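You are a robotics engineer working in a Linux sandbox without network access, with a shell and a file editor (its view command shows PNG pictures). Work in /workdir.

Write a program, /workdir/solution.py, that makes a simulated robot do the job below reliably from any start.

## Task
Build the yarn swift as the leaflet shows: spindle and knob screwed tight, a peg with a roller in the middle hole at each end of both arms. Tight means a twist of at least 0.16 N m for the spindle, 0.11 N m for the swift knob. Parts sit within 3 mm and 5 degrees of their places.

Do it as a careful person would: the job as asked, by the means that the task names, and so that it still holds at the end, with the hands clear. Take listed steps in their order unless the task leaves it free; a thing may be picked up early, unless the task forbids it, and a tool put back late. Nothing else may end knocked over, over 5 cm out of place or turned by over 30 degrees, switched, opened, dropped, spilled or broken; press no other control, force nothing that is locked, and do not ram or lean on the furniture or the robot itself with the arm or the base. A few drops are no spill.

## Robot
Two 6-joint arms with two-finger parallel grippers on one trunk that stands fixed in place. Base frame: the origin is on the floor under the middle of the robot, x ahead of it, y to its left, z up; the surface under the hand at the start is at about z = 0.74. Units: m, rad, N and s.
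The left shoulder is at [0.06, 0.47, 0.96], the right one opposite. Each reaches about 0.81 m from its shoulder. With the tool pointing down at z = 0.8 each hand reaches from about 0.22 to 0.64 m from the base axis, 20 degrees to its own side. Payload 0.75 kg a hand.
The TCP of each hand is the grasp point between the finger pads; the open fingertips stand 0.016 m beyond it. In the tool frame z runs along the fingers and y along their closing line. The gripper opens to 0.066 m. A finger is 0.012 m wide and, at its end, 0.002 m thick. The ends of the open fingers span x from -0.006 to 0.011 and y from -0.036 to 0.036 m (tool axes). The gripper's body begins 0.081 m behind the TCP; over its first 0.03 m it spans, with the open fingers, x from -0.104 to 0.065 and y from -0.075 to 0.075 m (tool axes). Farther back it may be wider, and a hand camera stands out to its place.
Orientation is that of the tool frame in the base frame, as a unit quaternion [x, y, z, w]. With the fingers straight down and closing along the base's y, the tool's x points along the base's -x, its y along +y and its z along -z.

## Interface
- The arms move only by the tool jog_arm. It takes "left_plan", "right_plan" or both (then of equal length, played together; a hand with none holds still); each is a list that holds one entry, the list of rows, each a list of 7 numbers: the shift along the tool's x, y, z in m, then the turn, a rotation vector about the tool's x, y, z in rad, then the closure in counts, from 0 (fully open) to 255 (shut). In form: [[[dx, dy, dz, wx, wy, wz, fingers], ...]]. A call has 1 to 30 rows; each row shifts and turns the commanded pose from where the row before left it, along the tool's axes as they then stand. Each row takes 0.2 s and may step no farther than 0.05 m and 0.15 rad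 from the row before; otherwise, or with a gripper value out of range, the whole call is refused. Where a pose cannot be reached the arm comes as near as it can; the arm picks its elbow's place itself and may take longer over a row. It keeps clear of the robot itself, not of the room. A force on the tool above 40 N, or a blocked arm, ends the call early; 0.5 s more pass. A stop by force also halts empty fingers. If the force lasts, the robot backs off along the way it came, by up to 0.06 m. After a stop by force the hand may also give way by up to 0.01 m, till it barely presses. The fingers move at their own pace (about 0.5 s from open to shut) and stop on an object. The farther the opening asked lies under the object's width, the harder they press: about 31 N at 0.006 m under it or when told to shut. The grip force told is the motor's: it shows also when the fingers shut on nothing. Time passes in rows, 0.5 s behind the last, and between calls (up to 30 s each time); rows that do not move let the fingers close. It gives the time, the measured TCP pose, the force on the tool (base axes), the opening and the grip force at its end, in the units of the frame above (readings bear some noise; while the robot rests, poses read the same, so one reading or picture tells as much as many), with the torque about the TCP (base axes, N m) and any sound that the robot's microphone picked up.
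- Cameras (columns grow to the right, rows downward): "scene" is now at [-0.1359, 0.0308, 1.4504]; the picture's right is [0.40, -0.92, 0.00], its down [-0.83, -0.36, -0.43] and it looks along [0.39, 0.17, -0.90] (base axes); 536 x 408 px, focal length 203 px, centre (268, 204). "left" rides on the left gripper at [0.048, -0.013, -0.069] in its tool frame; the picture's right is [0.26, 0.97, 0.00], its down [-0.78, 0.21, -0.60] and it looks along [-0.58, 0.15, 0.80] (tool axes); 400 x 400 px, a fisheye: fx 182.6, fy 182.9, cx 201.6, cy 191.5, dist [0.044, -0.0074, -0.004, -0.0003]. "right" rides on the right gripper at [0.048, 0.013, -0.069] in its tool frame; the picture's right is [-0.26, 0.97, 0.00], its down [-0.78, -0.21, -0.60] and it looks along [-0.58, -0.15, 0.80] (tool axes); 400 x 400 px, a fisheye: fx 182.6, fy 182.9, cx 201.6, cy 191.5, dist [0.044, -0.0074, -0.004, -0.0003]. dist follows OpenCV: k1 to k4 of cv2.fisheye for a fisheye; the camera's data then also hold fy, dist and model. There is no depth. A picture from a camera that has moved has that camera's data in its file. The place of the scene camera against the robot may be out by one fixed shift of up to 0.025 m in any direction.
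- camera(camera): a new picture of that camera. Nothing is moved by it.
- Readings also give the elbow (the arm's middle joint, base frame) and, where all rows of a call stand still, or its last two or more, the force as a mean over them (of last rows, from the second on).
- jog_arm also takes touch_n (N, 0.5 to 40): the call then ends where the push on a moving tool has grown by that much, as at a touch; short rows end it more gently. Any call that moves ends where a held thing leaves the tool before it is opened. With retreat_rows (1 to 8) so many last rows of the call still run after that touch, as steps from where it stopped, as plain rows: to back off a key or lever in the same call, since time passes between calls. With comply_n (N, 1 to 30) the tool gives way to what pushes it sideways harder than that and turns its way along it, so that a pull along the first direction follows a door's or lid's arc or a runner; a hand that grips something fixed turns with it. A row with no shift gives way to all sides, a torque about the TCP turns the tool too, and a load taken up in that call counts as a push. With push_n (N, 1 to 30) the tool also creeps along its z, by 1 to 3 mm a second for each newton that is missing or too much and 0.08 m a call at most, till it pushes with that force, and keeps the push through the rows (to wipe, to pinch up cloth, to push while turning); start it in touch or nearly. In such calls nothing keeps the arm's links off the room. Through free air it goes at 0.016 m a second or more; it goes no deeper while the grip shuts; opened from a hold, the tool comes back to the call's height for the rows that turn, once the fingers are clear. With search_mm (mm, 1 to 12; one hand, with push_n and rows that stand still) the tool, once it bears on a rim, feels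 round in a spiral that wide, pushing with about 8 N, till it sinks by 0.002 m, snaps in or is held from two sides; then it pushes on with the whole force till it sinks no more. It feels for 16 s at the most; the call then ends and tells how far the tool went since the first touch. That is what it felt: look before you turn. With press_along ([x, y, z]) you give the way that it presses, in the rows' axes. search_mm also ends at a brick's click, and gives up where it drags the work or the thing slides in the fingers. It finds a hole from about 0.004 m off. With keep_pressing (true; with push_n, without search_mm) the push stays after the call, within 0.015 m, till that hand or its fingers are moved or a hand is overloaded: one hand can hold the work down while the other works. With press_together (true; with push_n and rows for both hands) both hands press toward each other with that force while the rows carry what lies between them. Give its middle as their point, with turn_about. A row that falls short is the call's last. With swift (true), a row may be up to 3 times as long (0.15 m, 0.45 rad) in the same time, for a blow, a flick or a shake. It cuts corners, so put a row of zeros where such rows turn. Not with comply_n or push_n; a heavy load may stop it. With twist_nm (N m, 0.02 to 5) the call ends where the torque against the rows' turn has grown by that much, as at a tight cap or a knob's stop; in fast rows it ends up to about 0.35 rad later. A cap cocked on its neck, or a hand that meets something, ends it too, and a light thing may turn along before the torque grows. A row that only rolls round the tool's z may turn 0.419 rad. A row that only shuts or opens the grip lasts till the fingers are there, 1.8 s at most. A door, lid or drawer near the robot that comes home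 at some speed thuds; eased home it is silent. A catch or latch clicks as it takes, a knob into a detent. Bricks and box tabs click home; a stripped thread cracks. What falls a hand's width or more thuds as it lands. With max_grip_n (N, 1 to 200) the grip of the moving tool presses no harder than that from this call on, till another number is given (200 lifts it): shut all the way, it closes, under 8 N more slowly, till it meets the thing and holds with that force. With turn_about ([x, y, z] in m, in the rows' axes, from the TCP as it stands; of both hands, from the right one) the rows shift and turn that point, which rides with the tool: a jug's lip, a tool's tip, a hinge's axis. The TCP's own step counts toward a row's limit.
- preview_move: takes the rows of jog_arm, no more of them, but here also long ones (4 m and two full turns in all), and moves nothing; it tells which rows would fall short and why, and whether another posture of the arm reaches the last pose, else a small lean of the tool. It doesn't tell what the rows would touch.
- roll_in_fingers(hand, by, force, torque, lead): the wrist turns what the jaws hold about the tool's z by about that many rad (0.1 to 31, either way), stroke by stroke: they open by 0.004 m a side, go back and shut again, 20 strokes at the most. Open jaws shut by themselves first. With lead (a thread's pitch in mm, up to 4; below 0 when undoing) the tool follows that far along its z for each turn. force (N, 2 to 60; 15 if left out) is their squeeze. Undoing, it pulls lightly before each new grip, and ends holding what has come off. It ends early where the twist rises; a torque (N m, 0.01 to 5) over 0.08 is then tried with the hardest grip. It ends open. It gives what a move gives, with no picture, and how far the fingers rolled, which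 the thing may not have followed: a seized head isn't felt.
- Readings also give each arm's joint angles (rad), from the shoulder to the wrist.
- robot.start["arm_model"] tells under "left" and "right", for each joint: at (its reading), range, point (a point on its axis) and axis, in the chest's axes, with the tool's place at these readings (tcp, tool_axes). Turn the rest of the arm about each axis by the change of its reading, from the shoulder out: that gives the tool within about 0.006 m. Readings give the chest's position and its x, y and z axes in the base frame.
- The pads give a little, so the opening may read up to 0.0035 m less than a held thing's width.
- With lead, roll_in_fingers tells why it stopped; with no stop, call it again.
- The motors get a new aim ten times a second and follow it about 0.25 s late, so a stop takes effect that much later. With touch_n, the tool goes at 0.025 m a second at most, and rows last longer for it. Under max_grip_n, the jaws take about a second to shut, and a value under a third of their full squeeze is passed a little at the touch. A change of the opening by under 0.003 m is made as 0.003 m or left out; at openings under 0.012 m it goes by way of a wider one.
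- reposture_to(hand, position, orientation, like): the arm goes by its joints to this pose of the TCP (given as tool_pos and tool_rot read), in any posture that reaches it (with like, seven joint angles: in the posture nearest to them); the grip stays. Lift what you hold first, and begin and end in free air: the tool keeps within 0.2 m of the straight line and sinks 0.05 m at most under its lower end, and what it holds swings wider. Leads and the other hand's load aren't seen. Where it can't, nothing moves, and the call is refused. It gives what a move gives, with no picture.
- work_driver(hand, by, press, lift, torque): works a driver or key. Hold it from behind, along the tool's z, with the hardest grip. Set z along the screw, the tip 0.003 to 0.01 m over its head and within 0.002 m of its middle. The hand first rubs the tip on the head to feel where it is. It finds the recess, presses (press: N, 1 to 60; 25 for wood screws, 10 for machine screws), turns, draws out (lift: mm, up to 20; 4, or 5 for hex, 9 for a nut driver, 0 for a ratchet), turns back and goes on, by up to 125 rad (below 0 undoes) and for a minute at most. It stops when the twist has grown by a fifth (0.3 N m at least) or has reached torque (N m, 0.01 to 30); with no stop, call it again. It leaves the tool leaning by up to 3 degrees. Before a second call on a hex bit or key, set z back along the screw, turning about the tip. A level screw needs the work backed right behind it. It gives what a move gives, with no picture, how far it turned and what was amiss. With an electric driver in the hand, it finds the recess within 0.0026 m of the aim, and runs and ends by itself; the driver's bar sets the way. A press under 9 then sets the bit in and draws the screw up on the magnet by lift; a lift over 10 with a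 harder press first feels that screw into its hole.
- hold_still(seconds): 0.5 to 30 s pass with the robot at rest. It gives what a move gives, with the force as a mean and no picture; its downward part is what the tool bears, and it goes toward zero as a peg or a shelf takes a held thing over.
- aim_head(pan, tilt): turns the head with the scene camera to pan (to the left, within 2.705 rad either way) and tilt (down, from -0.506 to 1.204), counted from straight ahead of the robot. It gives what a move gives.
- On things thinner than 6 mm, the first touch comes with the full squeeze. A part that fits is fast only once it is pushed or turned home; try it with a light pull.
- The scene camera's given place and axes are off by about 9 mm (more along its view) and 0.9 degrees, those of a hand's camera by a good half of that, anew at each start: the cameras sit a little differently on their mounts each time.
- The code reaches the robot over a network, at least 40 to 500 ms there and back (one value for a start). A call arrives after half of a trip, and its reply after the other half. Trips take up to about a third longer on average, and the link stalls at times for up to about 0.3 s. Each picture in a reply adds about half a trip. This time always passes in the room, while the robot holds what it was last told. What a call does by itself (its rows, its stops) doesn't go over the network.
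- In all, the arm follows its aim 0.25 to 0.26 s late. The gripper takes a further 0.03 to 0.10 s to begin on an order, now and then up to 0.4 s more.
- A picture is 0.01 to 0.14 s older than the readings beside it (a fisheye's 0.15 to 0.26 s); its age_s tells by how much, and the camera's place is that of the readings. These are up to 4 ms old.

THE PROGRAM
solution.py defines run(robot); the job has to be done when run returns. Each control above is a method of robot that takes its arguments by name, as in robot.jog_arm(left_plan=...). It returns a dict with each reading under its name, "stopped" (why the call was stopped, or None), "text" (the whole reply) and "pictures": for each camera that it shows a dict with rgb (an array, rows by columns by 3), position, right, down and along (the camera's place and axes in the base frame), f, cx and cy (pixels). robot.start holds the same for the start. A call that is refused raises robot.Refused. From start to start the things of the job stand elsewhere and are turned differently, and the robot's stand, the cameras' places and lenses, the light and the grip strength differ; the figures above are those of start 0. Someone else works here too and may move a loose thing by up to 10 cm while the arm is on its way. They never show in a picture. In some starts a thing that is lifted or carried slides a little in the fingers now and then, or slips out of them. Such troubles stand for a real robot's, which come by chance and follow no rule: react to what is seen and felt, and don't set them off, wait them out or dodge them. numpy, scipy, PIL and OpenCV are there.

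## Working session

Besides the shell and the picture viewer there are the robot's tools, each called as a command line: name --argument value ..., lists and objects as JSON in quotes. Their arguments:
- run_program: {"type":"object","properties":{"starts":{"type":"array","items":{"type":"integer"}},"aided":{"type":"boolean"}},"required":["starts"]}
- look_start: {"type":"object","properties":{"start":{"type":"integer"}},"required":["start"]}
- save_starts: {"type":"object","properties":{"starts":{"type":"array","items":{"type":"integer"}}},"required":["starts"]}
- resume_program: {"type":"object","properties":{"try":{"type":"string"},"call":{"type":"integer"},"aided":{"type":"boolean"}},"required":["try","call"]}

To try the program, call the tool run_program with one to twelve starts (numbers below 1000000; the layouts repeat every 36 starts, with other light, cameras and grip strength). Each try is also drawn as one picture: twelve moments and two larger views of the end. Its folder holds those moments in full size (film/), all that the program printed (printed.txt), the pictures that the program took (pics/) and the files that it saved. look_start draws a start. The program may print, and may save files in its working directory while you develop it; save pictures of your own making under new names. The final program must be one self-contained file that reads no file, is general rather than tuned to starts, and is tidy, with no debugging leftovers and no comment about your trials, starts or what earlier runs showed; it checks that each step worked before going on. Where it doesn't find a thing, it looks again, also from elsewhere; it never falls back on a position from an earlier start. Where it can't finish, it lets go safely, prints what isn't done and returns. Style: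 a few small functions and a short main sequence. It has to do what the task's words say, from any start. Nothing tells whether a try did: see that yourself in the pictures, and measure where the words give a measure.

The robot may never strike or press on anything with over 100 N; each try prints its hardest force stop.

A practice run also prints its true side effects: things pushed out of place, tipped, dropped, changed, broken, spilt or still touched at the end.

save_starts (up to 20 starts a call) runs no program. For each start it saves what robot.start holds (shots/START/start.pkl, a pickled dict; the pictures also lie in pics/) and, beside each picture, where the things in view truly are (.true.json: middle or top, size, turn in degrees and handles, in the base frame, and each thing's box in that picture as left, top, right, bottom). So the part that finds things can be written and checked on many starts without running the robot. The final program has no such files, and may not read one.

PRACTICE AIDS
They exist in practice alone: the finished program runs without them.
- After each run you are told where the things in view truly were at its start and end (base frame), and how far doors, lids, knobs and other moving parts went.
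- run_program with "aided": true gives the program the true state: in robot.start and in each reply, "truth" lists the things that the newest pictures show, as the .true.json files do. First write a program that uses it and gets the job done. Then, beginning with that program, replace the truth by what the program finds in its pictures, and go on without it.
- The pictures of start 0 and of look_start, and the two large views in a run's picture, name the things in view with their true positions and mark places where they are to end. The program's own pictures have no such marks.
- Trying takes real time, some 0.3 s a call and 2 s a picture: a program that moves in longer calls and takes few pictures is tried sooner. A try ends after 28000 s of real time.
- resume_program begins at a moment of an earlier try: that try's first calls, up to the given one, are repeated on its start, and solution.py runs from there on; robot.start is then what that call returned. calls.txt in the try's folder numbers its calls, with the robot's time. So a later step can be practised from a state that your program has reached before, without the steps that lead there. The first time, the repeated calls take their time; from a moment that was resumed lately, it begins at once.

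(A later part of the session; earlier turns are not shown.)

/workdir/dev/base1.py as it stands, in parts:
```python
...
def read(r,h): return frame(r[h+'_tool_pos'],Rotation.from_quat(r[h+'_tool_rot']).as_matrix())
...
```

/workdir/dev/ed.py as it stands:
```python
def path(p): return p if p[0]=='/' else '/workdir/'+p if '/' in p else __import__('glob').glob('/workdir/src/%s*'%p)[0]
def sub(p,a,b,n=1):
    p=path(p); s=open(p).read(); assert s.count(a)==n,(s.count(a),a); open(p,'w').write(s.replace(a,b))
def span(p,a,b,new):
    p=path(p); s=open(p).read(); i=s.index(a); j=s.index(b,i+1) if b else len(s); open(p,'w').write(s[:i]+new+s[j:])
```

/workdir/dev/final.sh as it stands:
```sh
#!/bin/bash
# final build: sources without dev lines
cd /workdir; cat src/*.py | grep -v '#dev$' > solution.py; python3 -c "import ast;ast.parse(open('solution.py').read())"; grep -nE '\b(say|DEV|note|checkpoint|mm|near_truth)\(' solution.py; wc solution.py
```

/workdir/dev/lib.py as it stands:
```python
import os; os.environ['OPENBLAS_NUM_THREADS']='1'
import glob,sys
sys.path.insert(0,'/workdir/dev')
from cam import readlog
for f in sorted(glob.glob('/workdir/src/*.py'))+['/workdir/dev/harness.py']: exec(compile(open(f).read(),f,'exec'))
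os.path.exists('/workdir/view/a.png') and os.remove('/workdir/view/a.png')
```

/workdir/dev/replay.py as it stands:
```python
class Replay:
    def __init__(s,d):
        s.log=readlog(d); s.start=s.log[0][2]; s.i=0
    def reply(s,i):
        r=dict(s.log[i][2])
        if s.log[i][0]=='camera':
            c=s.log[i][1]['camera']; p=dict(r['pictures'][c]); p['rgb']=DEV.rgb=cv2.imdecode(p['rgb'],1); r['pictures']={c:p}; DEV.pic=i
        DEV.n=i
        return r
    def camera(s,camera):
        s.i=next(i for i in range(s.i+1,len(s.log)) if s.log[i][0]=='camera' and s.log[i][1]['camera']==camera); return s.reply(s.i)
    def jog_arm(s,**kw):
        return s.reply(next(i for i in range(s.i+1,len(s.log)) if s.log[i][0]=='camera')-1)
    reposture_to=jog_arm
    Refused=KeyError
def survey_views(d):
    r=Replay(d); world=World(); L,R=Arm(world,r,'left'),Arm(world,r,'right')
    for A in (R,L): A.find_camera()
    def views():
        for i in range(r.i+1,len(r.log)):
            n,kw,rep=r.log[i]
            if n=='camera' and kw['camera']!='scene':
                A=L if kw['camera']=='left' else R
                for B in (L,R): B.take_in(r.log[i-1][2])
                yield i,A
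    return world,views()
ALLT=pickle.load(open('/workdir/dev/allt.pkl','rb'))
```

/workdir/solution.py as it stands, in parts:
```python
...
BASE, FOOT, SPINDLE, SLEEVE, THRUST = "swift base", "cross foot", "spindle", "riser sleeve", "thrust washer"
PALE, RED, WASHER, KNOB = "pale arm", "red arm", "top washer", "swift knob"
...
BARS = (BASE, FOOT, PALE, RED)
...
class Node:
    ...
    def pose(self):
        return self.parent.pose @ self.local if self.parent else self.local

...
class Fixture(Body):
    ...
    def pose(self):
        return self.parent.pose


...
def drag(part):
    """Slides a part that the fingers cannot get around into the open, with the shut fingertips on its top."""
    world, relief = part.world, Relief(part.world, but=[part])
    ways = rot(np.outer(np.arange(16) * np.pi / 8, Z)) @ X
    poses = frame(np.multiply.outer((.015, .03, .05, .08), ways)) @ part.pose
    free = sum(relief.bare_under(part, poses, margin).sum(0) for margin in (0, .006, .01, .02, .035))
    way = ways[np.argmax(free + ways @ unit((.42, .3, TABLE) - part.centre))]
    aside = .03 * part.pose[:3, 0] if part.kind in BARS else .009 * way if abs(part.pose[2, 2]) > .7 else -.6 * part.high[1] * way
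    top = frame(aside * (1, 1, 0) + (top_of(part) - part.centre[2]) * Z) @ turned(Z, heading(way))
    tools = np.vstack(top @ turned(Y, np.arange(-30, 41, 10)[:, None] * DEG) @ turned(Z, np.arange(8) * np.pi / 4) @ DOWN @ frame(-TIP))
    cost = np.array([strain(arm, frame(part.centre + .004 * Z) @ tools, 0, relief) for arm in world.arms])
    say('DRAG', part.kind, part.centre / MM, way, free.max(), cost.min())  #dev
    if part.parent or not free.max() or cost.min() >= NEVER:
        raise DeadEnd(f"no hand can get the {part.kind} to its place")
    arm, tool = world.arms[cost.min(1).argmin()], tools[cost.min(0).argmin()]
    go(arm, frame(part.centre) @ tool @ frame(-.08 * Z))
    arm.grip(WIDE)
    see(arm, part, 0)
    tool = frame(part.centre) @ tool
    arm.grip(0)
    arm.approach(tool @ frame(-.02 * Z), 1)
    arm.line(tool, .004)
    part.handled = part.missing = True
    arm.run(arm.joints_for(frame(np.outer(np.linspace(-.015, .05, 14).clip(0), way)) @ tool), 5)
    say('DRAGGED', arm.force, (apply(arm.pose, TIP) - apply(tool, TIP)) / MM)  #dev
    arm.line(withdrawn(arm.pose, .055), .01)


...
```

```bash
cd /workdir && python3 - <<'E'
exec(open('dev/ed.py').read())
sub('h_',"aside = .03 * part.pose[:3, 0] if part.kind in BARS else .009 * way if abs(part.pose[2, 2]) > .7 else -.6 * part.high[1] * way",
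 "aside = .03 * part.pose[:3, 0] if part.kind in BARS else (.009 if part.kind in (THRUST, WASHER) else -.4 * part.high[1]) * way")
E
bash dev/final.sh; sed -n 1,40p solution.py; cat dev/dry.py | head -30; python3 - <<'E'
import ast,builtins,re
src=open('/workdir/solution.py').read(); t=ast.parse(src)
defined=set(dir(builtins)); used=[]
for n in ast.walk(t):
    if isinstance(n,(ast.FunctionDef,ast.ClassDef)): defined.add(n.name)
    elif isinstance(n,ast.Name): (defined.add if not isinstance(n.ctx,ast.Load) else used.append)(n.id)
    elif isinstance(n,ast.arg): defined.add(n.arg)
    elif isinstance(n,ast.alias): defined.add((n.asname or n.name).split('.')[0])
    elif isinstance(n,ast.ExceptHandler) and n.name: defined.add(n.name)
print('undefined',set(used)-defined)
print('unused',[d for d in defined-set(dir(builtins)) if len(re.findall(r'\b%s\b'%d,src))<2])
print('longest line',max(map(len,src.split('\n'))), 'open/print:',re.findall(r'.*\b(?:open|print)\(.*',src), re.findall(r'(?i).*\b(?:truth|trial|debug|start \d).*',src))
E
```

```text
  2113  13078 102577 solution.py
"""Builds the yarn swift of the leaflet.

The hand cameras find the parts by colour and then follow them by their outlines.
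One Kalman filter holds the places of all parts together with the errors of the
arms and of the camera mounts, so every move is aimed by what was last seen.
"""
import itertools
import re

import cv2
import numpy as np
from scipy.spatial import ConvexHull
from scipy.spatial.transform import Rotation

MM, DEG = 1e-3, np.pi / 180
TABLE = 0.74
X, Y, Z = np.eye(3)
norm, inv = np.linalg.norm, np.linalg.inv


class Trouble(Exception):
    """A step did not work as planned."""


class DeadEnd(Exception):
    """Trying again will not help."""


# ---------------------------------------------------------------- geometry

def rot(vector):
    """The rotation matrix for a rotation vector; like its neighbours it also takes stacks."""
    return Rotation.from_rotvec(np.reshape(vector, (-1, 3))).as_matrix().reshape(*np.shape(vector), 3)


def frame(point=(0, 0, 0), R=np.eye(3)):
    T = np.zeros((*np.broadcast_shapes(np.shape(point)[:-1], R.shape[:-2]), 4, 4))
    T[..., :3, :3], T[..., :3, 3], T[..., 3, 3] = R, point, 1
    return T

exec(open('/workdir/dev/lib.py').read()); exec(open('/workdir/dev/replay.py').read()); exec(open('/workdir/dev/worlds.py').read())
DEV.save=False; os.chdir('/tmp')
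short=lambda k: k.split()[0][:3] if k in(PALE,RED,THRUST) else k.split()[-1][:3]
def say(*a):
    if a[0]=='SITE': O.append('site %.1f %s'%(a[1],a[2][[0,1,5]].round()))
    if a[0]=='ASIDE': O.append('A')
    if a[0]=='route': DEV.cost=a[2]
    if a[0]=='MAKE WAY': O.append('WAY')
    if a[0]=='TROUBLE': raise Enough(a[1])
def take(arm,part,grasp): part.put(arm,part.pose,GRIPPED); DEV.arm=arm
def put_down(arm,part,seat):
    part.put(seat.parent,seat.pose,ON_TABLE)
    if seat.parent is None and part.kind!=BASE or DEV.cost>1.5: O.append('%s:%s%.1f'%(short(part.kind),arm.name[0],DEV.cost))
def checkpoint(*a): pass
def screw_tight(arm,part,home,**k): part.local=at(home)
def press(peg,seat): peg.local=seat.local; return True
def turn_arms(arm,pale,yaw): pale.local=at(64,yaw/DEG)
for s in map(int,sys.argv[1:]):
    f='/workdir/dev/w/%d.pkl'%s
    world=restore_any(f) if os.path.exists(f) else truth_world(s); O=[]; t=time.process_time()
    if not all(p.known for p in world.parts): start_number=lambda:s; from_truth2=None; world=truth_world(s)
    for p in world.parts:
        if not p.known: p.put(None,resting(p,np.array([.23,-.1 if p.kind!=KNOB else -.3]),0,p.kind==SPINDLE),ON_TABLE)
        if p.kind==PEG or p.kind==SPINDLE and p.pose[2,2]>.7: p.put(world.all(RACK)[0],p.pose,ON_TABLE)
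        p.missing=False; p.mishaps=0
    world.mishaps=0
    if sum(peg.local[0, 3] for peg in world.all(PEG)) < 0: world.all(RACK)[0].turn_round()
    try:
        for step in STEPS[1:]: step(world)
    except (Trouble,DeadEnd,Enough) as e: O.append('!!'+str(e))
undefined set()
unused []
longest line 137 open/print: ['        print(f"Stopped: {reason}. Not done:", "; ".join(step.__doc__ for step in undone or [stand_clear]))'] []
```

```bash
cd /workdir && cp solution.py old/final_063.py && rm -rf old/ctx13b && cp -r src old/ctx13b && md5sum solution.py
```

```text
797e18f5e25ca96adb578c23b667ca01  solution.py
```

run_program --starts '[5014,5017,5023,5026,5027,5029,5032,5034,5035,5036,5037,5038]'

```text
start 5014: the program ran to its end; ended at 2094 s after 1305 calls; force stops 0; side effects: none; picture: runs/063_start5014/film.png
truly, at the start (base frame, m): swift base middle [0.43, 0.343, 0.75], turned -158.0 degrees; cross foot middle [0.42, 0.131, 0.75], turned -158.0 degrees; riser sleeve middle [0.309, 0.235, 0.75], turned -125.0 degrees; thrust washer middle [0.273, -0.227, 0.744], turned -27.0 degrees; pale arm middle [0.395, 0.487, 0.75], turned 7.0 degrees; red arm middle [0.462, 0.663, 0.75], turned -14.0 degrees; top washer middle [0.423, -0.079, 0.744], turned -35.0 degrees; wooden peg middle [0.582, -0.091, 0.786], turned -88.0 degrees; yarn roller middle [0.307, 0.031, 0.765], turned 167.0 degrees; wooden peg middle [0.584, -0.136, 0.786], turned -88.0 degrees; yarn roller middle [0.327, -0.083, 0.765], turned -99.0 degrees; wooden peg middle [0.585, -0.181, 0.786], turned -88.0 degrees; yarn roller middle [0.383, -0.164, 0.765], turned -87.0 degrees; wooden peg middle [0.586, -0.226, 0.786], turned -88.0 degrees; yarn roller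 middle [0.378, -0.24, 0.765], turned -81.0 degrees; spindle middle [0.581, -0.046, 0.796], turned -88.0 degrees
truly, at the end (base frame, m): swift base middle [0.421, 0.083, 0.75], turned 24.0 degrees; cross foot middle [0.421, 0.083, 0.75], turned 115.0 degrees; riser sleeve middle [0.422, 0.083, 0.786], turned -131.0 degrees; pale arm middle [0.421, 0.083, 0.814], turned -157.0 degrees; red arm middle [0.422, 0.083, 0.814], turned -67.0 degrees; wooden peg middle [0.285, 0.024, 0.851], turned -35.0 degrees; yarn roller middle [0.481, -0.055, 0.849], turned -105.0 degrees; wooden peg middle [0.48, -0.054, 0.851], turned 57.0 degrees; yarn roller middle [0.363, 0.221, 0.849], turned 164.0 degrees; yarn roller middle [0.285, 0.024, 0.849], turned -79.0 degrees; wooden peg middle [0.363, 0.221, 0.851], turned -142.0 degrees; yarn roller middle [0.558, 0.143, 0.849], turned 120.0 degrees; spindle middle [0.421, 0.083, 0.794], turned -34.0 degrees; swift knob middle [0.421, 0.083, 0.844], turned -67.0 degrees; peg block middle [0.579, -0.145, 0.751], turned -87.0 degrees; succulent middle [0.743, 0.695, 0.792], turned -79.0 degrees

start 5017: the program ran to its end; ended at 2433 s after 1315 calls; force stops 0; side effects: none; picture: runs/063_start5017/film.png
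truly, at the start (base frame, m): swift base middle [0.457, 0.21, 0.75], turned 86.0 degrees; cross foot middle [0.535, 0.4, 0.75], turned -180.0 degrees; riser sleeve middle [0.598, 0.064, 0.75], turned 45.0 degrees; thrust washer middle [0.3, 0.208, 0.744], turned -179.0 degrees; pale arm middle [0.467, 0.476, 0.75], turned -170.0 degrees; red arm middle [0.402, 0.607, 0.75], turned 5.0 degrees; top washer middle [0.334, -0.176, 0.744], turned 15.0 degrees; wooden peg middle [0.534, -0.058, 0.786], turned -90.0 degrees; yarn roller middle [0.432, -0.004, 0.765], turned -97.0 degrees; wooden peg middle [0.534, -0.103, 0.786], turned -90.0 degrees; yarn roller middle [0.426, -0.1, 0.765], turned -91.0 degrees; wooden peg middle [0.533, -0.148, 0.786], turned -90.0 degrees; yarn roller middle [0.463, -0.237, 0.765], turned -87.0 degrees; wooden peg middle [0.533, -0.193, 0.786], turned -90.0 degrees; yarn roller middle [0.599, -0.261, 0.765], turned -171.0 degrees; spindle middle [0.661, -0.073, 0.751], turned -25.0 degrees
truly, at the end (base frame, m): swift base middle [0.397, 0.123, 0.75], turned 76.0 degrees; cross foot middle [0.397, 0.124, 0.75], turned 166.0 degrees; pale arm middle [0.397, 0.123, 0.814], turned 74.0 degrees; red arm middle [0.397, 0.123, 0.814], turned -16.0 degrees; wooden peg middle [0.356, -0.021, 0.851], turned -106.0 degrees; yarn roller middle [0.356, -0.022, 0.849], turned -160.0 degrees; yarn roller middle [0.438, 0.268, 0.849], turned 70.0 degrees; wooden peg middle [0.437, 0.268, 0.851], turned 91.0 degrees; yarn roller middle [0.253, 0.166, 0.849], turned -146.0 degrees; wooden peg middle [0.253, 0.166, 0.851], turned -155.0 degrees; yarn roller middle [0.541, 0.08, 0.849], turned -39.0 degrees; swift knob middle [0.397, 0.123,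 0.844], turned 52.0 degrees; peg block middle [0.53, -0.105, 0.751], turned -91.0 degrees; succulent middle [0.742, 0.718, 0.792], turned -72.0 degrees

start 5023: the program ran to its end; ended at 1119 s after 549 calls; force stops 0; side effects: none; picture: runs/063_start5023/film.png
truly, at the start (base frame, m): swift base middle [0.556, 0.12, 0.75], turned -22.0 degrees; cross foot middle [0.56, 0.32, 0.75], turned -150.0 degrees; riser sleeve middle [0.583, 0.018, 0.75], turned -46.0 degrees; thrust washer middle [0.352, -0.086, 0.744], turned 166.0 degrees; pale arm middle [0.618, 0.49, 0.75], turned -5.0 degrees; red arm middle [0.571, 0.581, 0.75], turned -12.0 degrees; top washer middle [0.562, -0.363, 0.744], turned -108.0 degrees; wooden peg middle [0.568, -0.129, 0.786], turned -93.0 degrees; yarn roller middle [0.293, -0.016, 0.765], turned -77.0 degrees; wooden peg middle [0.565, -0.174, 0.786], turned -93.0 degrees; yarn roller middle [0.442, -0.112, 0.765], turned -86.0 degrees; wooden peg middle [0.563, -0.219, 0.786], turned -93.0 degrees; yarn roller middle [0.349, -0.175, 0.765], turned -84.0 degrees; wooden peg middle [0.56, -0.264, 0.786], turned -93.0 degrees; yarn roller middle [0.447, -0.207, 0.765], turned 113.0 degrees; spindle middle [0.498, -0.086, 0.751], turned -14.0 degrees
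truly, at the end (base frame, m): swift base middle [0.44, 0.275, 0.75], turned 49.0 degrees; cross foot middle [0.39, 0.056, 0.75], turned 136.0 degrees; riser sleeve middle [0.583, 0.018, 0.75], turned -46.0 degrees; thrust washer middle [0.352, -0.086, 0.744], turned 166.0 degrees; pale arm middle [0.618, 0.49, 0.75], turned -5.0 degrees; red arm middle [0.571, 0.581, 0.75], turned -12.0 degrees; top washer middle [0.562, -0.363, 0.744], turned -108.0 degrees; wooden peg middle [0.568, -0.129, 0.786], turned -93.0 degrees; yarn roller middle [0.293, -0.016, 0.765], turned -77.0 degrees; wooden peg middle [0.565, -0.174, 0.786], turned -93.0 degrees; yarn roller middle [0.442, -0.112, 0.765], turned -86.0 degrees; wooden peg middle [0.563, -0.219, 0.786], turned -93.0 degrees; yarn roller middle [0.349, -0.175, 0.765], turned -84.0 degrees; wooden peg middle [0.56, -0.264, 0.786], turned -93.0 degrees; yarn roller middle [0.447, -0.207, 0.765], turned 113.0 degrees; spindle middle [0.498, -0.086, 0.751], turned -14.0 degrees
Stopped: it does not come out right. Not done: lay the cross foot on the base; screw in the spindle; put on the sleeve, the washers and the arms; screw on the knob; press in the pegs; put the rollers on the pegs

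start 5026: the program ran to its end; ended at 2044 s after 1279 calls; force stops 1, the hardest at 40 N; side effects: none; picture: runs/063_start5026/film.png
truly, at the start (base frame, m): swift base middle [0.348, 0.278, 0.75], turned -93.0 degrees; cross foot middle [0.474, 0.315, 0.75], turned -93.0 degrees; riser sleeve middle [0.258, 0.33, 0.75], turned 149.0 degrees; thrust washer middle [0.289, -0.019, 0.744], turned -122.0 degrees; pale arm middle [0.529, 0.588, 0.75], turned 4.0 degrees; red arm middle [0.379, 0.742, 0.75], turned 13.0 degrees; top washer middle [0.283, 0.193, 0.744], turned 90.0 degrees; wooden peg middle [0.527, 0.076, 0.786], turned -96.0 degrees; yarn roller middle [0.371, 0.091, 0.765], turned -94.0 degrees; wooden peg middle [0.523, 0.031, 0.786], turned -96.0 degrees; yarn roller middle [0.432, 0.017, 0.765], turned -85.0 degrees; wooden peg middle [0.519, -0.014, 0.786], turned -96.0 degrees; yarn roller middle [0.443, 0.069, 0.765], turned -82.0 degrees; wooden peg middle [0.514, -0.059, 0.786], turned -96.0 degrees; yarn roller middle [0.497, -0.12, 0.765], turned -65.0 degrees; spindle middle [0.532, 0.12, 0.796], turned -96.0 degrees
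truly, at the end (base frame, m): swift base middle [0.391, 0.255, 0.75], turned -99.0 degrees; cross foot middle [0.391, 0.255, 0.75], turned -8.0 degrees; riser sleeve middle [0.391, 0.256, 0.786], turned 117.0 degrees; thrust washer middle [0.391, 0.256, 0.8], turned -153.0 degrees; pale arm middle [0.391, 0.256, 0.814], turned 80.0 degrees; red arm middle [0.391, 0.256, 0.814], turned -10.0 degrees; top washer middle [0.391, 0.255, 0.828], turned -81.0 degrees; wooden peg middle [0.366, 0.108, 0.851], turned -98.0 degrees; yarn roller middle [0.243, 0.281, 0.849], turned 163.0 degrees; wooden peg middle [0.539, 0.229, 0.851], turned -60.0 degrees; yarn roller middle [0.539, 0.229, 0.849], turned -4.0 degrees; yarn roller middle [0.365, 0.108, 0.849], turned 16.0 degrees; yarn roller middle [0.416, 0.404, 0.849], turned 122.0 degrees; spindle middle [0.391, 0.255, 0.794], turned -87.0 degrees; swift knob middle [0.391, 0.255, 0.844], turned 10.0 degrees

start 5027: the program ran to its end; ended at 1984 s after 1175 calls; force stops 0; side effects: none; picture: runs/063_start5027/film.png
truly, at the start (base frame, m): swift base middle [0.45, 0.101, 0.75], turned -170.0 degrees; cross foot middle [0.528, 0.362, 0.75], turned 12.0 degrees; riser sleeve middle [0.332, 0.226, 0.75], turned -29.0 degrees; thrust washer middle [0.241, -0.137, 0.744], turned 89.0 degrees; pale arm middle [0.462, 0.459, 0.75], turned -6.0 degrees; red arm middle [0.511, 0.547, 0.75], turned -21.0 degrees; top washer middle [0.229, 0.124, 0.744], turned 53.0 degrees; wooden peg middle [0.453, -0.086, 0.786], turned -91.0 degrees; yarn roller middle [0.321, -0.06, 0.765], turned -84.0 degrees; wooden peg middle [0.452, -0.131, 0.786], turned -91.0 degrees; yarn roller middle [0.348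, -0.123, 0.765], turned -79.0 degrees; wooden peg middle [0.451, -0.175, 0.786], turned -91.0 degrees; yarn roller middle [0.364, -0.251, 0.765], turned -103.0 degrees; wooden peg middle [0.45, -0.22, 0.786], turned -91.0 degrees; yarn roller middle [0.282, -0.345, 0.765], turned 53.0 degrees; spindle middle [0.595, -0.087, 0.751], turned -19.0 degrees
truly, at the end (base frame, m): swift base middle [0.421, 0.159, 0.75], turned -105.0 degrees; cross foot middle [0.421, 0.159, 0.75], turned -15.0 degrees; pale arm middle [0.421, 0.16, 0.814], turned -106.0 degrees; red arm middle [0.421, 0.16, 0.814], turned -17.0 degrees; wooden peg middle [0.379, 0.016, 0.851], turned -91.0 degrees; yarn roller middle [0.565, 0.115, 0.849], turned -1.0 degrees; yarn roller middle [0.277, 0.204, 0.849], turned -158.0 degrees; wooden peg middle [0.464, 0.304, 0.851], turned 149.0 degrees; yarn roller middle [0.464, 0.304, 0.849], turned 75.0 degrees; wooden peg middle [0.277, 0.204, 0.851], turned -169.0 degrees; yarn roller middle [0.379, 0.016, 0.849], turned -10.0 degrees; swift knob middle [0.421, 0.159, 0.844], turned -73.0 degrees; peg block middle [0.446, -0.136, 0.751], turned -93.0 degrees

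start 5029: the program ran to its end; ended at 1973 s after 1253 calls; force stops 0; side effects: none; picture: runs/063_start5029/film.png
truly, at the start (base frame, m): swift base middle [0.361, 0.258, 0.75], turned 70.0 degrees; cross foot middle [0.481, 0.326, 0.75], turned 86.0 degrees; riser sleeve middle [0.359, -0.011, 0.75], turned 77.0 degrees; thrust washer middle [0.226, -0.065, 0.744], turned -77.0 degrees; pale arm middle [0.433, 0.575, 0.75], turned -1.0 degrees; red arm middle [0.408, 0.655, 0.75], turned -5.0 degrees; top washer middle [0.373, -0.286, 0.744], turned -120.0 degrees; wooden peg middle [0.487, -0.049, 0.786], turned -92.0 degrees; yarn roller middle [0.315, 0.071, 0.765], turned -126.0 degrees; wooden peg middle [0.485, -0.094, 0.786], turned -92.0 degrees; yarn roller middle [0.383, -0.064, 0.765], turned -93.0 degrees; wooden peg middle [0.483, -0.139, 0.786], turned -92.0 degrees; yarn roller middle [0.236, 0.019, 0.765], turned -82.0 degrees; wooden peg middle [0.481, -0.184, 0.786], turned -92.0 degrees; yarn roller middle [0.335, -0.144, 0.765], turned -132.0 degrees; spindle middle [0.504, 0.094, 0.751], turned -11.0 degrees
truly, at the end (base frame, m): swift base middle [0.401, 0.191, 0.75], turned 83.0 degrees; cross foot middle [0.401, 0.191, 0.75], turned 174.0 degrees; thrust washer middle [0.402, 0.192, 0.8], turned 70.0 degrees; pale arm middle [0.401, 0.191, 0.814], turned -98.0 degrees; red arm middle [0.401, 0.191, 0.814], turned -9.0 degrees; top washer middle [0.401, 0.191, 0.828], turned -108.0 degrees; wooden peg middle [0.382, 0.043, 0.851], turned -94.0 degrees; yarn roller middle [0.55, 0.168, 0.849], turned -43.0 degrees; wooden peg middle [0.55, 0.169, 0.851], turned -7.0 degrees; yarn roller middle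 [0.254, 0.214, 0.849], turned -177.0 degrees; yarn roller middle [0.381, 0.043, 0.849], turned -14.0 degrees; yarn roller middle [0.422, 0.34, 0.849], turned 89.0 degrees; spindle middle [0.401, 0.191, 0.794], turned 110.0 degrees; swift knob middle [0.401, 0.191, 0.844], turned -154.0 degrees; peg block middle [0.483, -0.097, 0.751], turned -93.0 degrees; succulent middle [0.764, 0.745, 0.792], turned -80.0 degrees

start 5032: the program ran to its end; ended at 690 s after 411 calls; force stops 0; side effects: none; picture: runs/063_start5032/film.png
truly, at the start (base frame, m): swift base middle [0.352, 0.26, 0.75], turned -80.0 degrees; cross foot middle [0.493, 0.245, 0.75], turned -76.0 degrees; riser sleeve middle [0.307, -0.226, 0.75], turned -90.0 degrees; thrust washer middle [0.241, 0.128, 0.744], turned 44.0 degrees; pale arm middle [0.454, 0.571, 0.75], turned 1.0 degrees; red arm middle [0.478, 0.685, 0.75], turned -20.0 degrees; top washer middle [0.316, -0.162, 0.744], turned 112.0 degrees; wooden peg middle [0.516, -0.028, 0.786], turned -93.0 degrees; yarn roller middle [0.33, 0.052, 0.765], turned -104.0 degrees; wooden peg middle [0.514, -0.073, 0.786], turned -93.0 degrees; yarn roller middle [0.431, 0.084, 0.765], turned -107.0 degrees; wooden peg middle [0.511, -0.118, 0.786], turned -93.0 degrees; yarn roller middle [0.338, -0.067, 0.765], turned -72.0 degrees; wooden peg middle [0.508, -0.163, 0.786], turned -93.0 degrees; yarn roller middle [0.411, -0.198, 0.765], turned -116.0 degrees; spindle middle [0.399, -0.003, 0.751], turned 155.0 degrees
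truly, at the end (base frame, m): swift base middle [0.393, 0.207, 0.75], turned -101.0 degrees; cross foot middle [0.393, 0.207, 0.75], turned 169.0 degrees; riser sleeve middle [0.307, -0.226, 0.75], turned -90.0 degrees; thrust washer middle [0.241, 0.128, 0.744], turned 44.0 degrees; pale arm middle [0.454, 0.571, 0.75], turned 1.0 degrees; red arm middle [0.478, 0.685, 0.75], turned -20.0 degrees; top washer middle [0.316, -0.162, 0.744], turned 112.0 degrees; wooden peg middle [0.516, -0.028, 0.786], turned -93.0 degrees; yarn roller middle [0.409, 0.473, 0.765], turned -46.0 degrees; wooden peg middle [0.514, -0.073, 0.786], turned -93.0 degrees; yarn roller middle [0.431, 0.084, 0.765], turned -107.0 degrees; wooden peg middle [0.511, -0.118, 0.786], turned -93.0 degrees; yarn roller middle [0.338, -0.067, 0.765], turned -72.0 degrees; wooden peg middle [0.508, -0.163, 0.786], turned -93.0 degrees; yarn roller middle [0.411, -0.198, 0.765], turned -116.0 degrees; spindle middle [0.327, 0.005, 0.751], turned -95.0 degrees
Stopped: it does not come out right. Not done: screw in the spindle; put on the sleeve, the washers and the arms; screw on the knob; press in the pegs; put the rollers on the pegs

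start 5034: the program ran to its end; ended at 2169 s after 1312 calls; force stops 0; side effects: none; picture: runs/063_start5034/film.png
truly, at the start (base frame, m): swift base middle [0.455, 0.369, 0.75], turned -145.0 degrees; cross foot middle [0.408, 0.51, 0.75], turned 2.0 degrees; riser sleeve middle [0.271, -0.136, 0.75], turned -62.0 degrees; thrust washer middle [0.428, 0.218, 0.744], turned -23.0 degrees; pale arm middle [0.452, 0.605, 0.75], turned 0.0 degrees; red arm middle [0.45, 0.719, 0.75], turned 161.0 degrees; top washer middle [0.451, -0.226, 0.744], turned 36.0 degrees; wooden peg middle [0.461, 0.069, 0.786], turned -93.0 degrees; yarn roller middle [0.221, 0.071, 0.765], turned -123.0 degrees; wooden peg middle [0.459, 0.025, 0.786], turned -93.0 degrees; yarn roller middle [0.325, 0.079, 0.765], turned -124.0 degrees; wooden peg middle [0.457, -0.02, 0.786], turned -93.0 degrees; yarn roller middle [0.384, 0.014, 0.765], turned -80.0 degrees; wooden peg middle [0.455, -0.065, 0.786], turned -93.0 degrees; yarn roller middle [0.314, -0.053, 0.765], turned -179.0 degrees; spindle middle [0.514, 0.038, 0.751], turned -169.0 degrees
truly, at the end (base frame, m): swift base middle [0.414, 0.314, 0.75], turned -127.0 degrees; cross foot middle [0.414, 0.314, 0.75], turned -36.0 degrees; thrust washer middle [0.414, 0.315, 0.8], turned 6.0 degrees; pale arm middle [0.414, 0.315, 0.814], turned 51.0 degrees; red arm middle [0.414, 0.315, 0.814], turned 140.0 degrees; top washer middle [0.414, 0.315, 0.828], turned 122.0 degrees; wooden peg middle [0.32, 0.198, 0.851], turned -115.0 degrees; yarn roller middle [0.319, 0.197, 0.849], turned -173.0 degrees; yarn roller middle [0.509, 0.431, 0.849], turned 63.0 degrees; yarn roller middle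 [0.53, 0.218, 0.849], turned 32.0 degrees; wooden peg middle [0.298, 0.41, 0.851], turned 148.0 degrees; yarn roller middle [0.298, 0.411, 0.849], turned 103.0 degrees; spindle middle [0.414, 0.314, 0.794], turned 140.0 degrees; swift knob middle [0.414, 0.314, 0.844], turned -145.0 degrees; peg block middle [0.457, 0.024, 0.751], turned -94.0 degrees

start 5035: the program ran to its end; ended at 1966 s after 1231 calls; force stops 0; side effects: none; picture: runs/063_start5035/film.png
truly, at the start (base frame, m): swift base middle [0.44, 0.347, 0.75], turned 58.0 degrees; cross foot middle [0.512, 0.558, 0.75], turned -170.0 degrees; riser sleeve middle [0.267, 0.417, 0.75], turned -105.0 degrees; thrust washer middle [0.238, 0.011, 0.744], turned 41.0 degrees; pale arm middle [0.361, 0.653, 0.75], turned 4.0 degrees; red arm middle [0.4, 0.835, 0.75], turned 144.0 degrees; top washer middle [0.356, 0.164, 0.744], turned -118.0 degrees; wooden peg middle [0.482, 0.104, 0.786], turned -86.0 degrees; yarn roller middle [0.253, 0.185, 0.765], turned -83.0 degrees; wooden peg middle [0.485, 0.059, 0.786], turned -86.0 degrees; yarn roller middle [0.416, 0.047, 0.765], turned -86.0 degrees; wooden peg middle [0.488, 0.014, 0.786], turned -86.0 degrees; yarn roller middle [0.329, -0.052, 0.765], turned -98.0 degrees; wooden peg middle [0.492, -0.031, 0.786], turned -86.0 degrees; yarn roller middle [0.423, -0.127, 0.765], turned -61.0 degrees; spindle middle [0.585, 0.149, 0.751], turned -31.0 degrees
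truly, at the end (base frame, m): swift base middle [0.399, 0.344, 0.75], turned -89.0 degrees; cross foot middle [0.399, 0.344, 0.75], turned -178.0 degrees; thrust washer middle [0.399, 0.345, 0.8], turned -179.0 degrees; pale arm middle [0.4, 0.344, 0.814], turned -91.0 degrees; red arm middle [0.4, 0.344, 0.814], turned 180.0 degrees; top washer middle [0.4, 0.344, 0.828], turned -158.0 degrees; wooden peg middle [0.396, 0.194, 0.851], turned -100.0 degrees; yarn roller middle [0.551, 0.344, 0.849], turned 22.0 degrees; wooden peg middle [0.551, 0.344, 0.851], turned -7.0 degrees; yarn roller middle [0.395, 0.195, 0.849], turned -86.0 degrees; yarn roller middle [0.249, 0.345, 0.849], turned -175.0 degrees; yarn roller middle [0.403, 0.495, 0.849], turned 159.0 degrees; spindle middle [0.399, 0.344, 0.794], turned -9.0 degrees; swift knob middle [0.399, 0.344, 0.844], turned -175.0 degrees

start 5036: the program ran to its end; ended at 1936 s after 1145 calls; force stops 0; side effects: none; picture: runs/063_start5036/film.png
truly, at the start (base frame, m): swift base middle [0.427, 0.269, 0.75], turned 77.0 degrees; cross foot middle [0.564, 0.447, 0.75], turned -122.0 degrees; riser sleeve middle [0.394, -0.139, 0.75], turned -90.0 degrees; thrust washer middle [0.375, 0.038, 0.744], turned -84.0 degrees; pale arm middle [0.486, 0.626, 0.75], turned -5.0 degrees; red arm middle [0.477, 0.729, 0.75], turned -3.0 degrees; top washer middle [0.344, 0.184, 0.744], turned 26.0 degrees; wooden peg middle [0.544, -0.001, 0.786], turned -95.0 degrees; yarn roller middle [0.297, 0.107, 0.765], turned -59.0 degrees; wooden peg middle [0.54, -0.046, 0.786], turned -95.0 degrees; yarn roller middle [0.471, -0.02, 0.765], turned -99.0 degrees; wooden peg middle [0.536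, -0.091, 0.786], turned -95.0 degrees; yarn roller middle [0.449, 0.037, 0.765], turned -116.0 degrees; wooden peg middle [0.532, -0.135, 0.786], turned -95.0 degrees; yarn roller middle [0.379, -0.082, 0.765], turned 72.0 degrees; spindle middle [0.555, 0.142, 0.751], turned 5.0 degrees
truly, at the end (base frame, m): swift base middle [0.417, 0.24, 0.75], turned 75.0 degrees; cross foot middle [0.417, 0.24, 0.75], turned -14.0 degrees; thrust washer middle [0.418, 0.24, 0.8], turned -80.0 degrees; pale arm middle [0.418, 0.24, 0.814], turned -108.0 degrees; red arm middle [0.418, 0.24, 0.814], turned 161.0 degrees; top washer middle [0.418, 0.24, 0.828], turned -67.0 degrees; wooden peg middle [0.371, 0.098, 0.851], turned -85.0 degrees; yarn roller middle [0.559, 0.192, 0.849], turned 28.0 degrees; wooden peg middle [0.559, 0.192, 0.851], turned 44.0 degrees; yarn roller middle [0.465, 0.383, 0.849], turned 78.0 degrees; yarn roller middle [0.371, 0.098, 0.849], turned -118.0 degrees; yarn roller middle [0.276, 0.289, 0.849], turned -4.0 degrees; spindle middle [0.417, 0.24, 0.794], turned 131.0 degrees; swift knob middle [0.417, 0.24, 0.844], turned -131.0 degrees; peg block middle [0.536, -0.048, 0.751], turned -96.0 degrees

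start 5037: the program ran to its end; ended at 2174 s after 1342 calls; force stops 0; side effects: none; picture: runs/063_start5037/film.png
truly, at the start (base frame, m): swift base middle [0.585, 0.337, 0.75], turned -37.0 degrees; cross foot middle [0.406, 0.474, 0.75], turned 81.0 degrees; riser sleeve middle [0.483, -0.009, 0.75], turned -67.0 degrees; thrust washer middle [0.341, 0.242, 0.744], turned -84.0 degrees; pale arm middle [0.599, 0.647, 0.75], turned -2.0 degrees; red arm middle [0.574, 0.808, 0.75], turned 176.0 degrees; top washer middle [0.317, -0.124, 0.744], turned 151.0 degrees; wooden peg middle [0.574, 0.018, 0.786], turned -91.0 degrees; yarn roller middle [0.392, 0.162, 0.765], turned -24.0 degrees; wooden peg middle [0.573, -0.027, 0.786], turned -91.0 degrees; yarn roller middle [0.551, 0.131, 0.765], turned -77.0 degrees; wooden peg middle [0.571, -0.072, 0.786], turned -91.0 degrees; yarn roller middle [0.39, -0.091, 0.765], turned -87.0 degrees; wooden peg middle [0.57, -0.117, 0.786], turned -91.0 degrees; yarn roller middle [0.353, 0.014, 0.765], turned -133.0 degrees; spindle middle [0.642, 0.174, 0.751], turned 108.0 degrees
truly, at the end (base frame, m): swift base middle [0.393, 0.163, 0.75], turned -134.0 degrees; cross foot middle [0.393, 0.163, 0.75], turned -43.0 degrees; riser sleeve middle [0.394, 0.163, 0.786], turned -40.0 degrees; thrust washer middle [0.394, 0.163, 0.8], turned -130.0 degrees; pale arm middle [0.394, 0.163, 0.814], turned -135.0 degrees; red arm middle [0.394, 0.163, 0.814], turned -46.0 degrees; top washer middle [0.393, 0.163, 0.828], turned -143.0 degrees; wooden peg middle [0.287, 0.057, 0.851], turned 32.0 degrees; yarn roller middle [0.5, 0.269, 0.849], turned 142.0 degrees; yarn roller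 middle [0.287, 0.058, 0.849], turned -65.0 degrees; yarn roller middle [0.29, 0.271, 0.849], turned -168.0 degrees; yarn roller middle [0.498, 0.054, 0.849], turned -76.0 degrees; spindle middle [0.393, 0.163, 0.794], turned -93.0 degrees; swift knob middle [0.393, 0.163, 0.844], turned -10.0 degrees; peg block middle [0.57, -0.024, 0.751], turned -91.0 degrees

start 5038: the program ran to its end; ended at 2469 s after 1371 calls; force stops 0; side effects: none; picture: runs/063_start5038/film.png
truly, at the start (base frame, m): swift base middle [0.498, 0.135, 0.75], turned -55.0 degrees; cross foot middle [0.593, 0.347, 0.75], turned -4.0 degrees; riser sleeve middle [0.319, 0.006, 0.75], turned -78.0 degrees; thrust washer middle [0.43, -0.086, 0.744], turned -32.0 degrees; pale arm middle [0.519, 0.407, 0.75], turned -2.0 degrees; red arm middle [0.503, 0.477, 0.75], turned -1.0 degrees; top washer middle [0.289, -0.092, 0.744], turned 101.0 degrees; wooden peg middle [0.621, -0.155, 0.786], turned -119.0 degrees; yarn roller middle [0.357, -0.122, 0.765], turned -75.0 degrees; wooden peg middle [0.599, -0.195, 0.786], turned -119.0 degrees; yarn roller middle [0.431, -0.226, 0.765], turned -68.0 degrees; wooden peg middle [0.578, -0.234, 0.786], turned -119.0 degrees; yarn roller middle [0.478, -0.327, 0.765], turned -107.0 degrees; wooden peg middle [0.556, -0.274, 0.786], turned -119.0 degrees; yarn roller middle [0.359, -0.323, 0.765], turned -102.0 degrees; spindle middle [0.731, -0.181, 0.751], turned -123.0 degrees
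truly, at the end (base frame, m): swift base middle [0.424, 0.134, 0.75], turned -113.0 degrees; cross foot middle [0.424, 0.134, 0.75], turned -23.0 degrees; pale arm middle [0.424, 0.134, 0.814], turned -115.0 degrees; red arm middle [0.424, 0.134, 0.814], turned -25.0 degrees; wooden peg middle [0.361, -0.001, 0.851], turned -83.0 degrees; yarn roller middle [0.559, 0.071, 0.849], turned 40.0 degrees; yarn roller middle [0.487, 0.271, 0.849], turned 147.0 degrees; yarn roller middle [0.361, -0.002, 0.849], turned -54.0 degrees; yarn roller middle [0.287, 0.198, 0.849], turned -170.0 degrees; swift knob middle [0.424, 0.134, 0.844], turned -54.0 degrees; peg block middle [0.593, -0.199, 0.751], turned -119.0 degrees
```

```bash
cd /workdir && ls runs | tail -15 && md5sum solution.py && wc -l src/*.py solution.py && ls runs/063_start5023* | head -20 && cat runs/063_start5023*/printed.txt
```

```text
062_start4120
062_start4122
062_start4124
063_start5014
063_start5017
063_start5023
063_start5026
063_start5027
063_start5029
063_start5032
063_start5034
063_start5035
063_start5036
063_start5037
063_start5038
797e18f5e25ca96adb578c23b667ca01  solution.py
   107 src/a_geometry.py
   134 src/b_parts.py
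   204 src/c_vision.py
   190 src/d_filter.py
   209 src/e_arm.py
   210 src/f_plan.py
   204 src/g_find.py
   506 src/h_skills.py
   275 src/i_work.py
   111 src/j_main.py
  2113 solution.py
  4263 total
calls.txt
film
film.png
pics
printed.txt
solution.py
Stopped: it does not come out right. Not done: lay the cross foot on the base; screw in the spindle; put on the sleeve, the washers and the arms; screw on the knob; press in the pegs; put the rollers on the pegs
```

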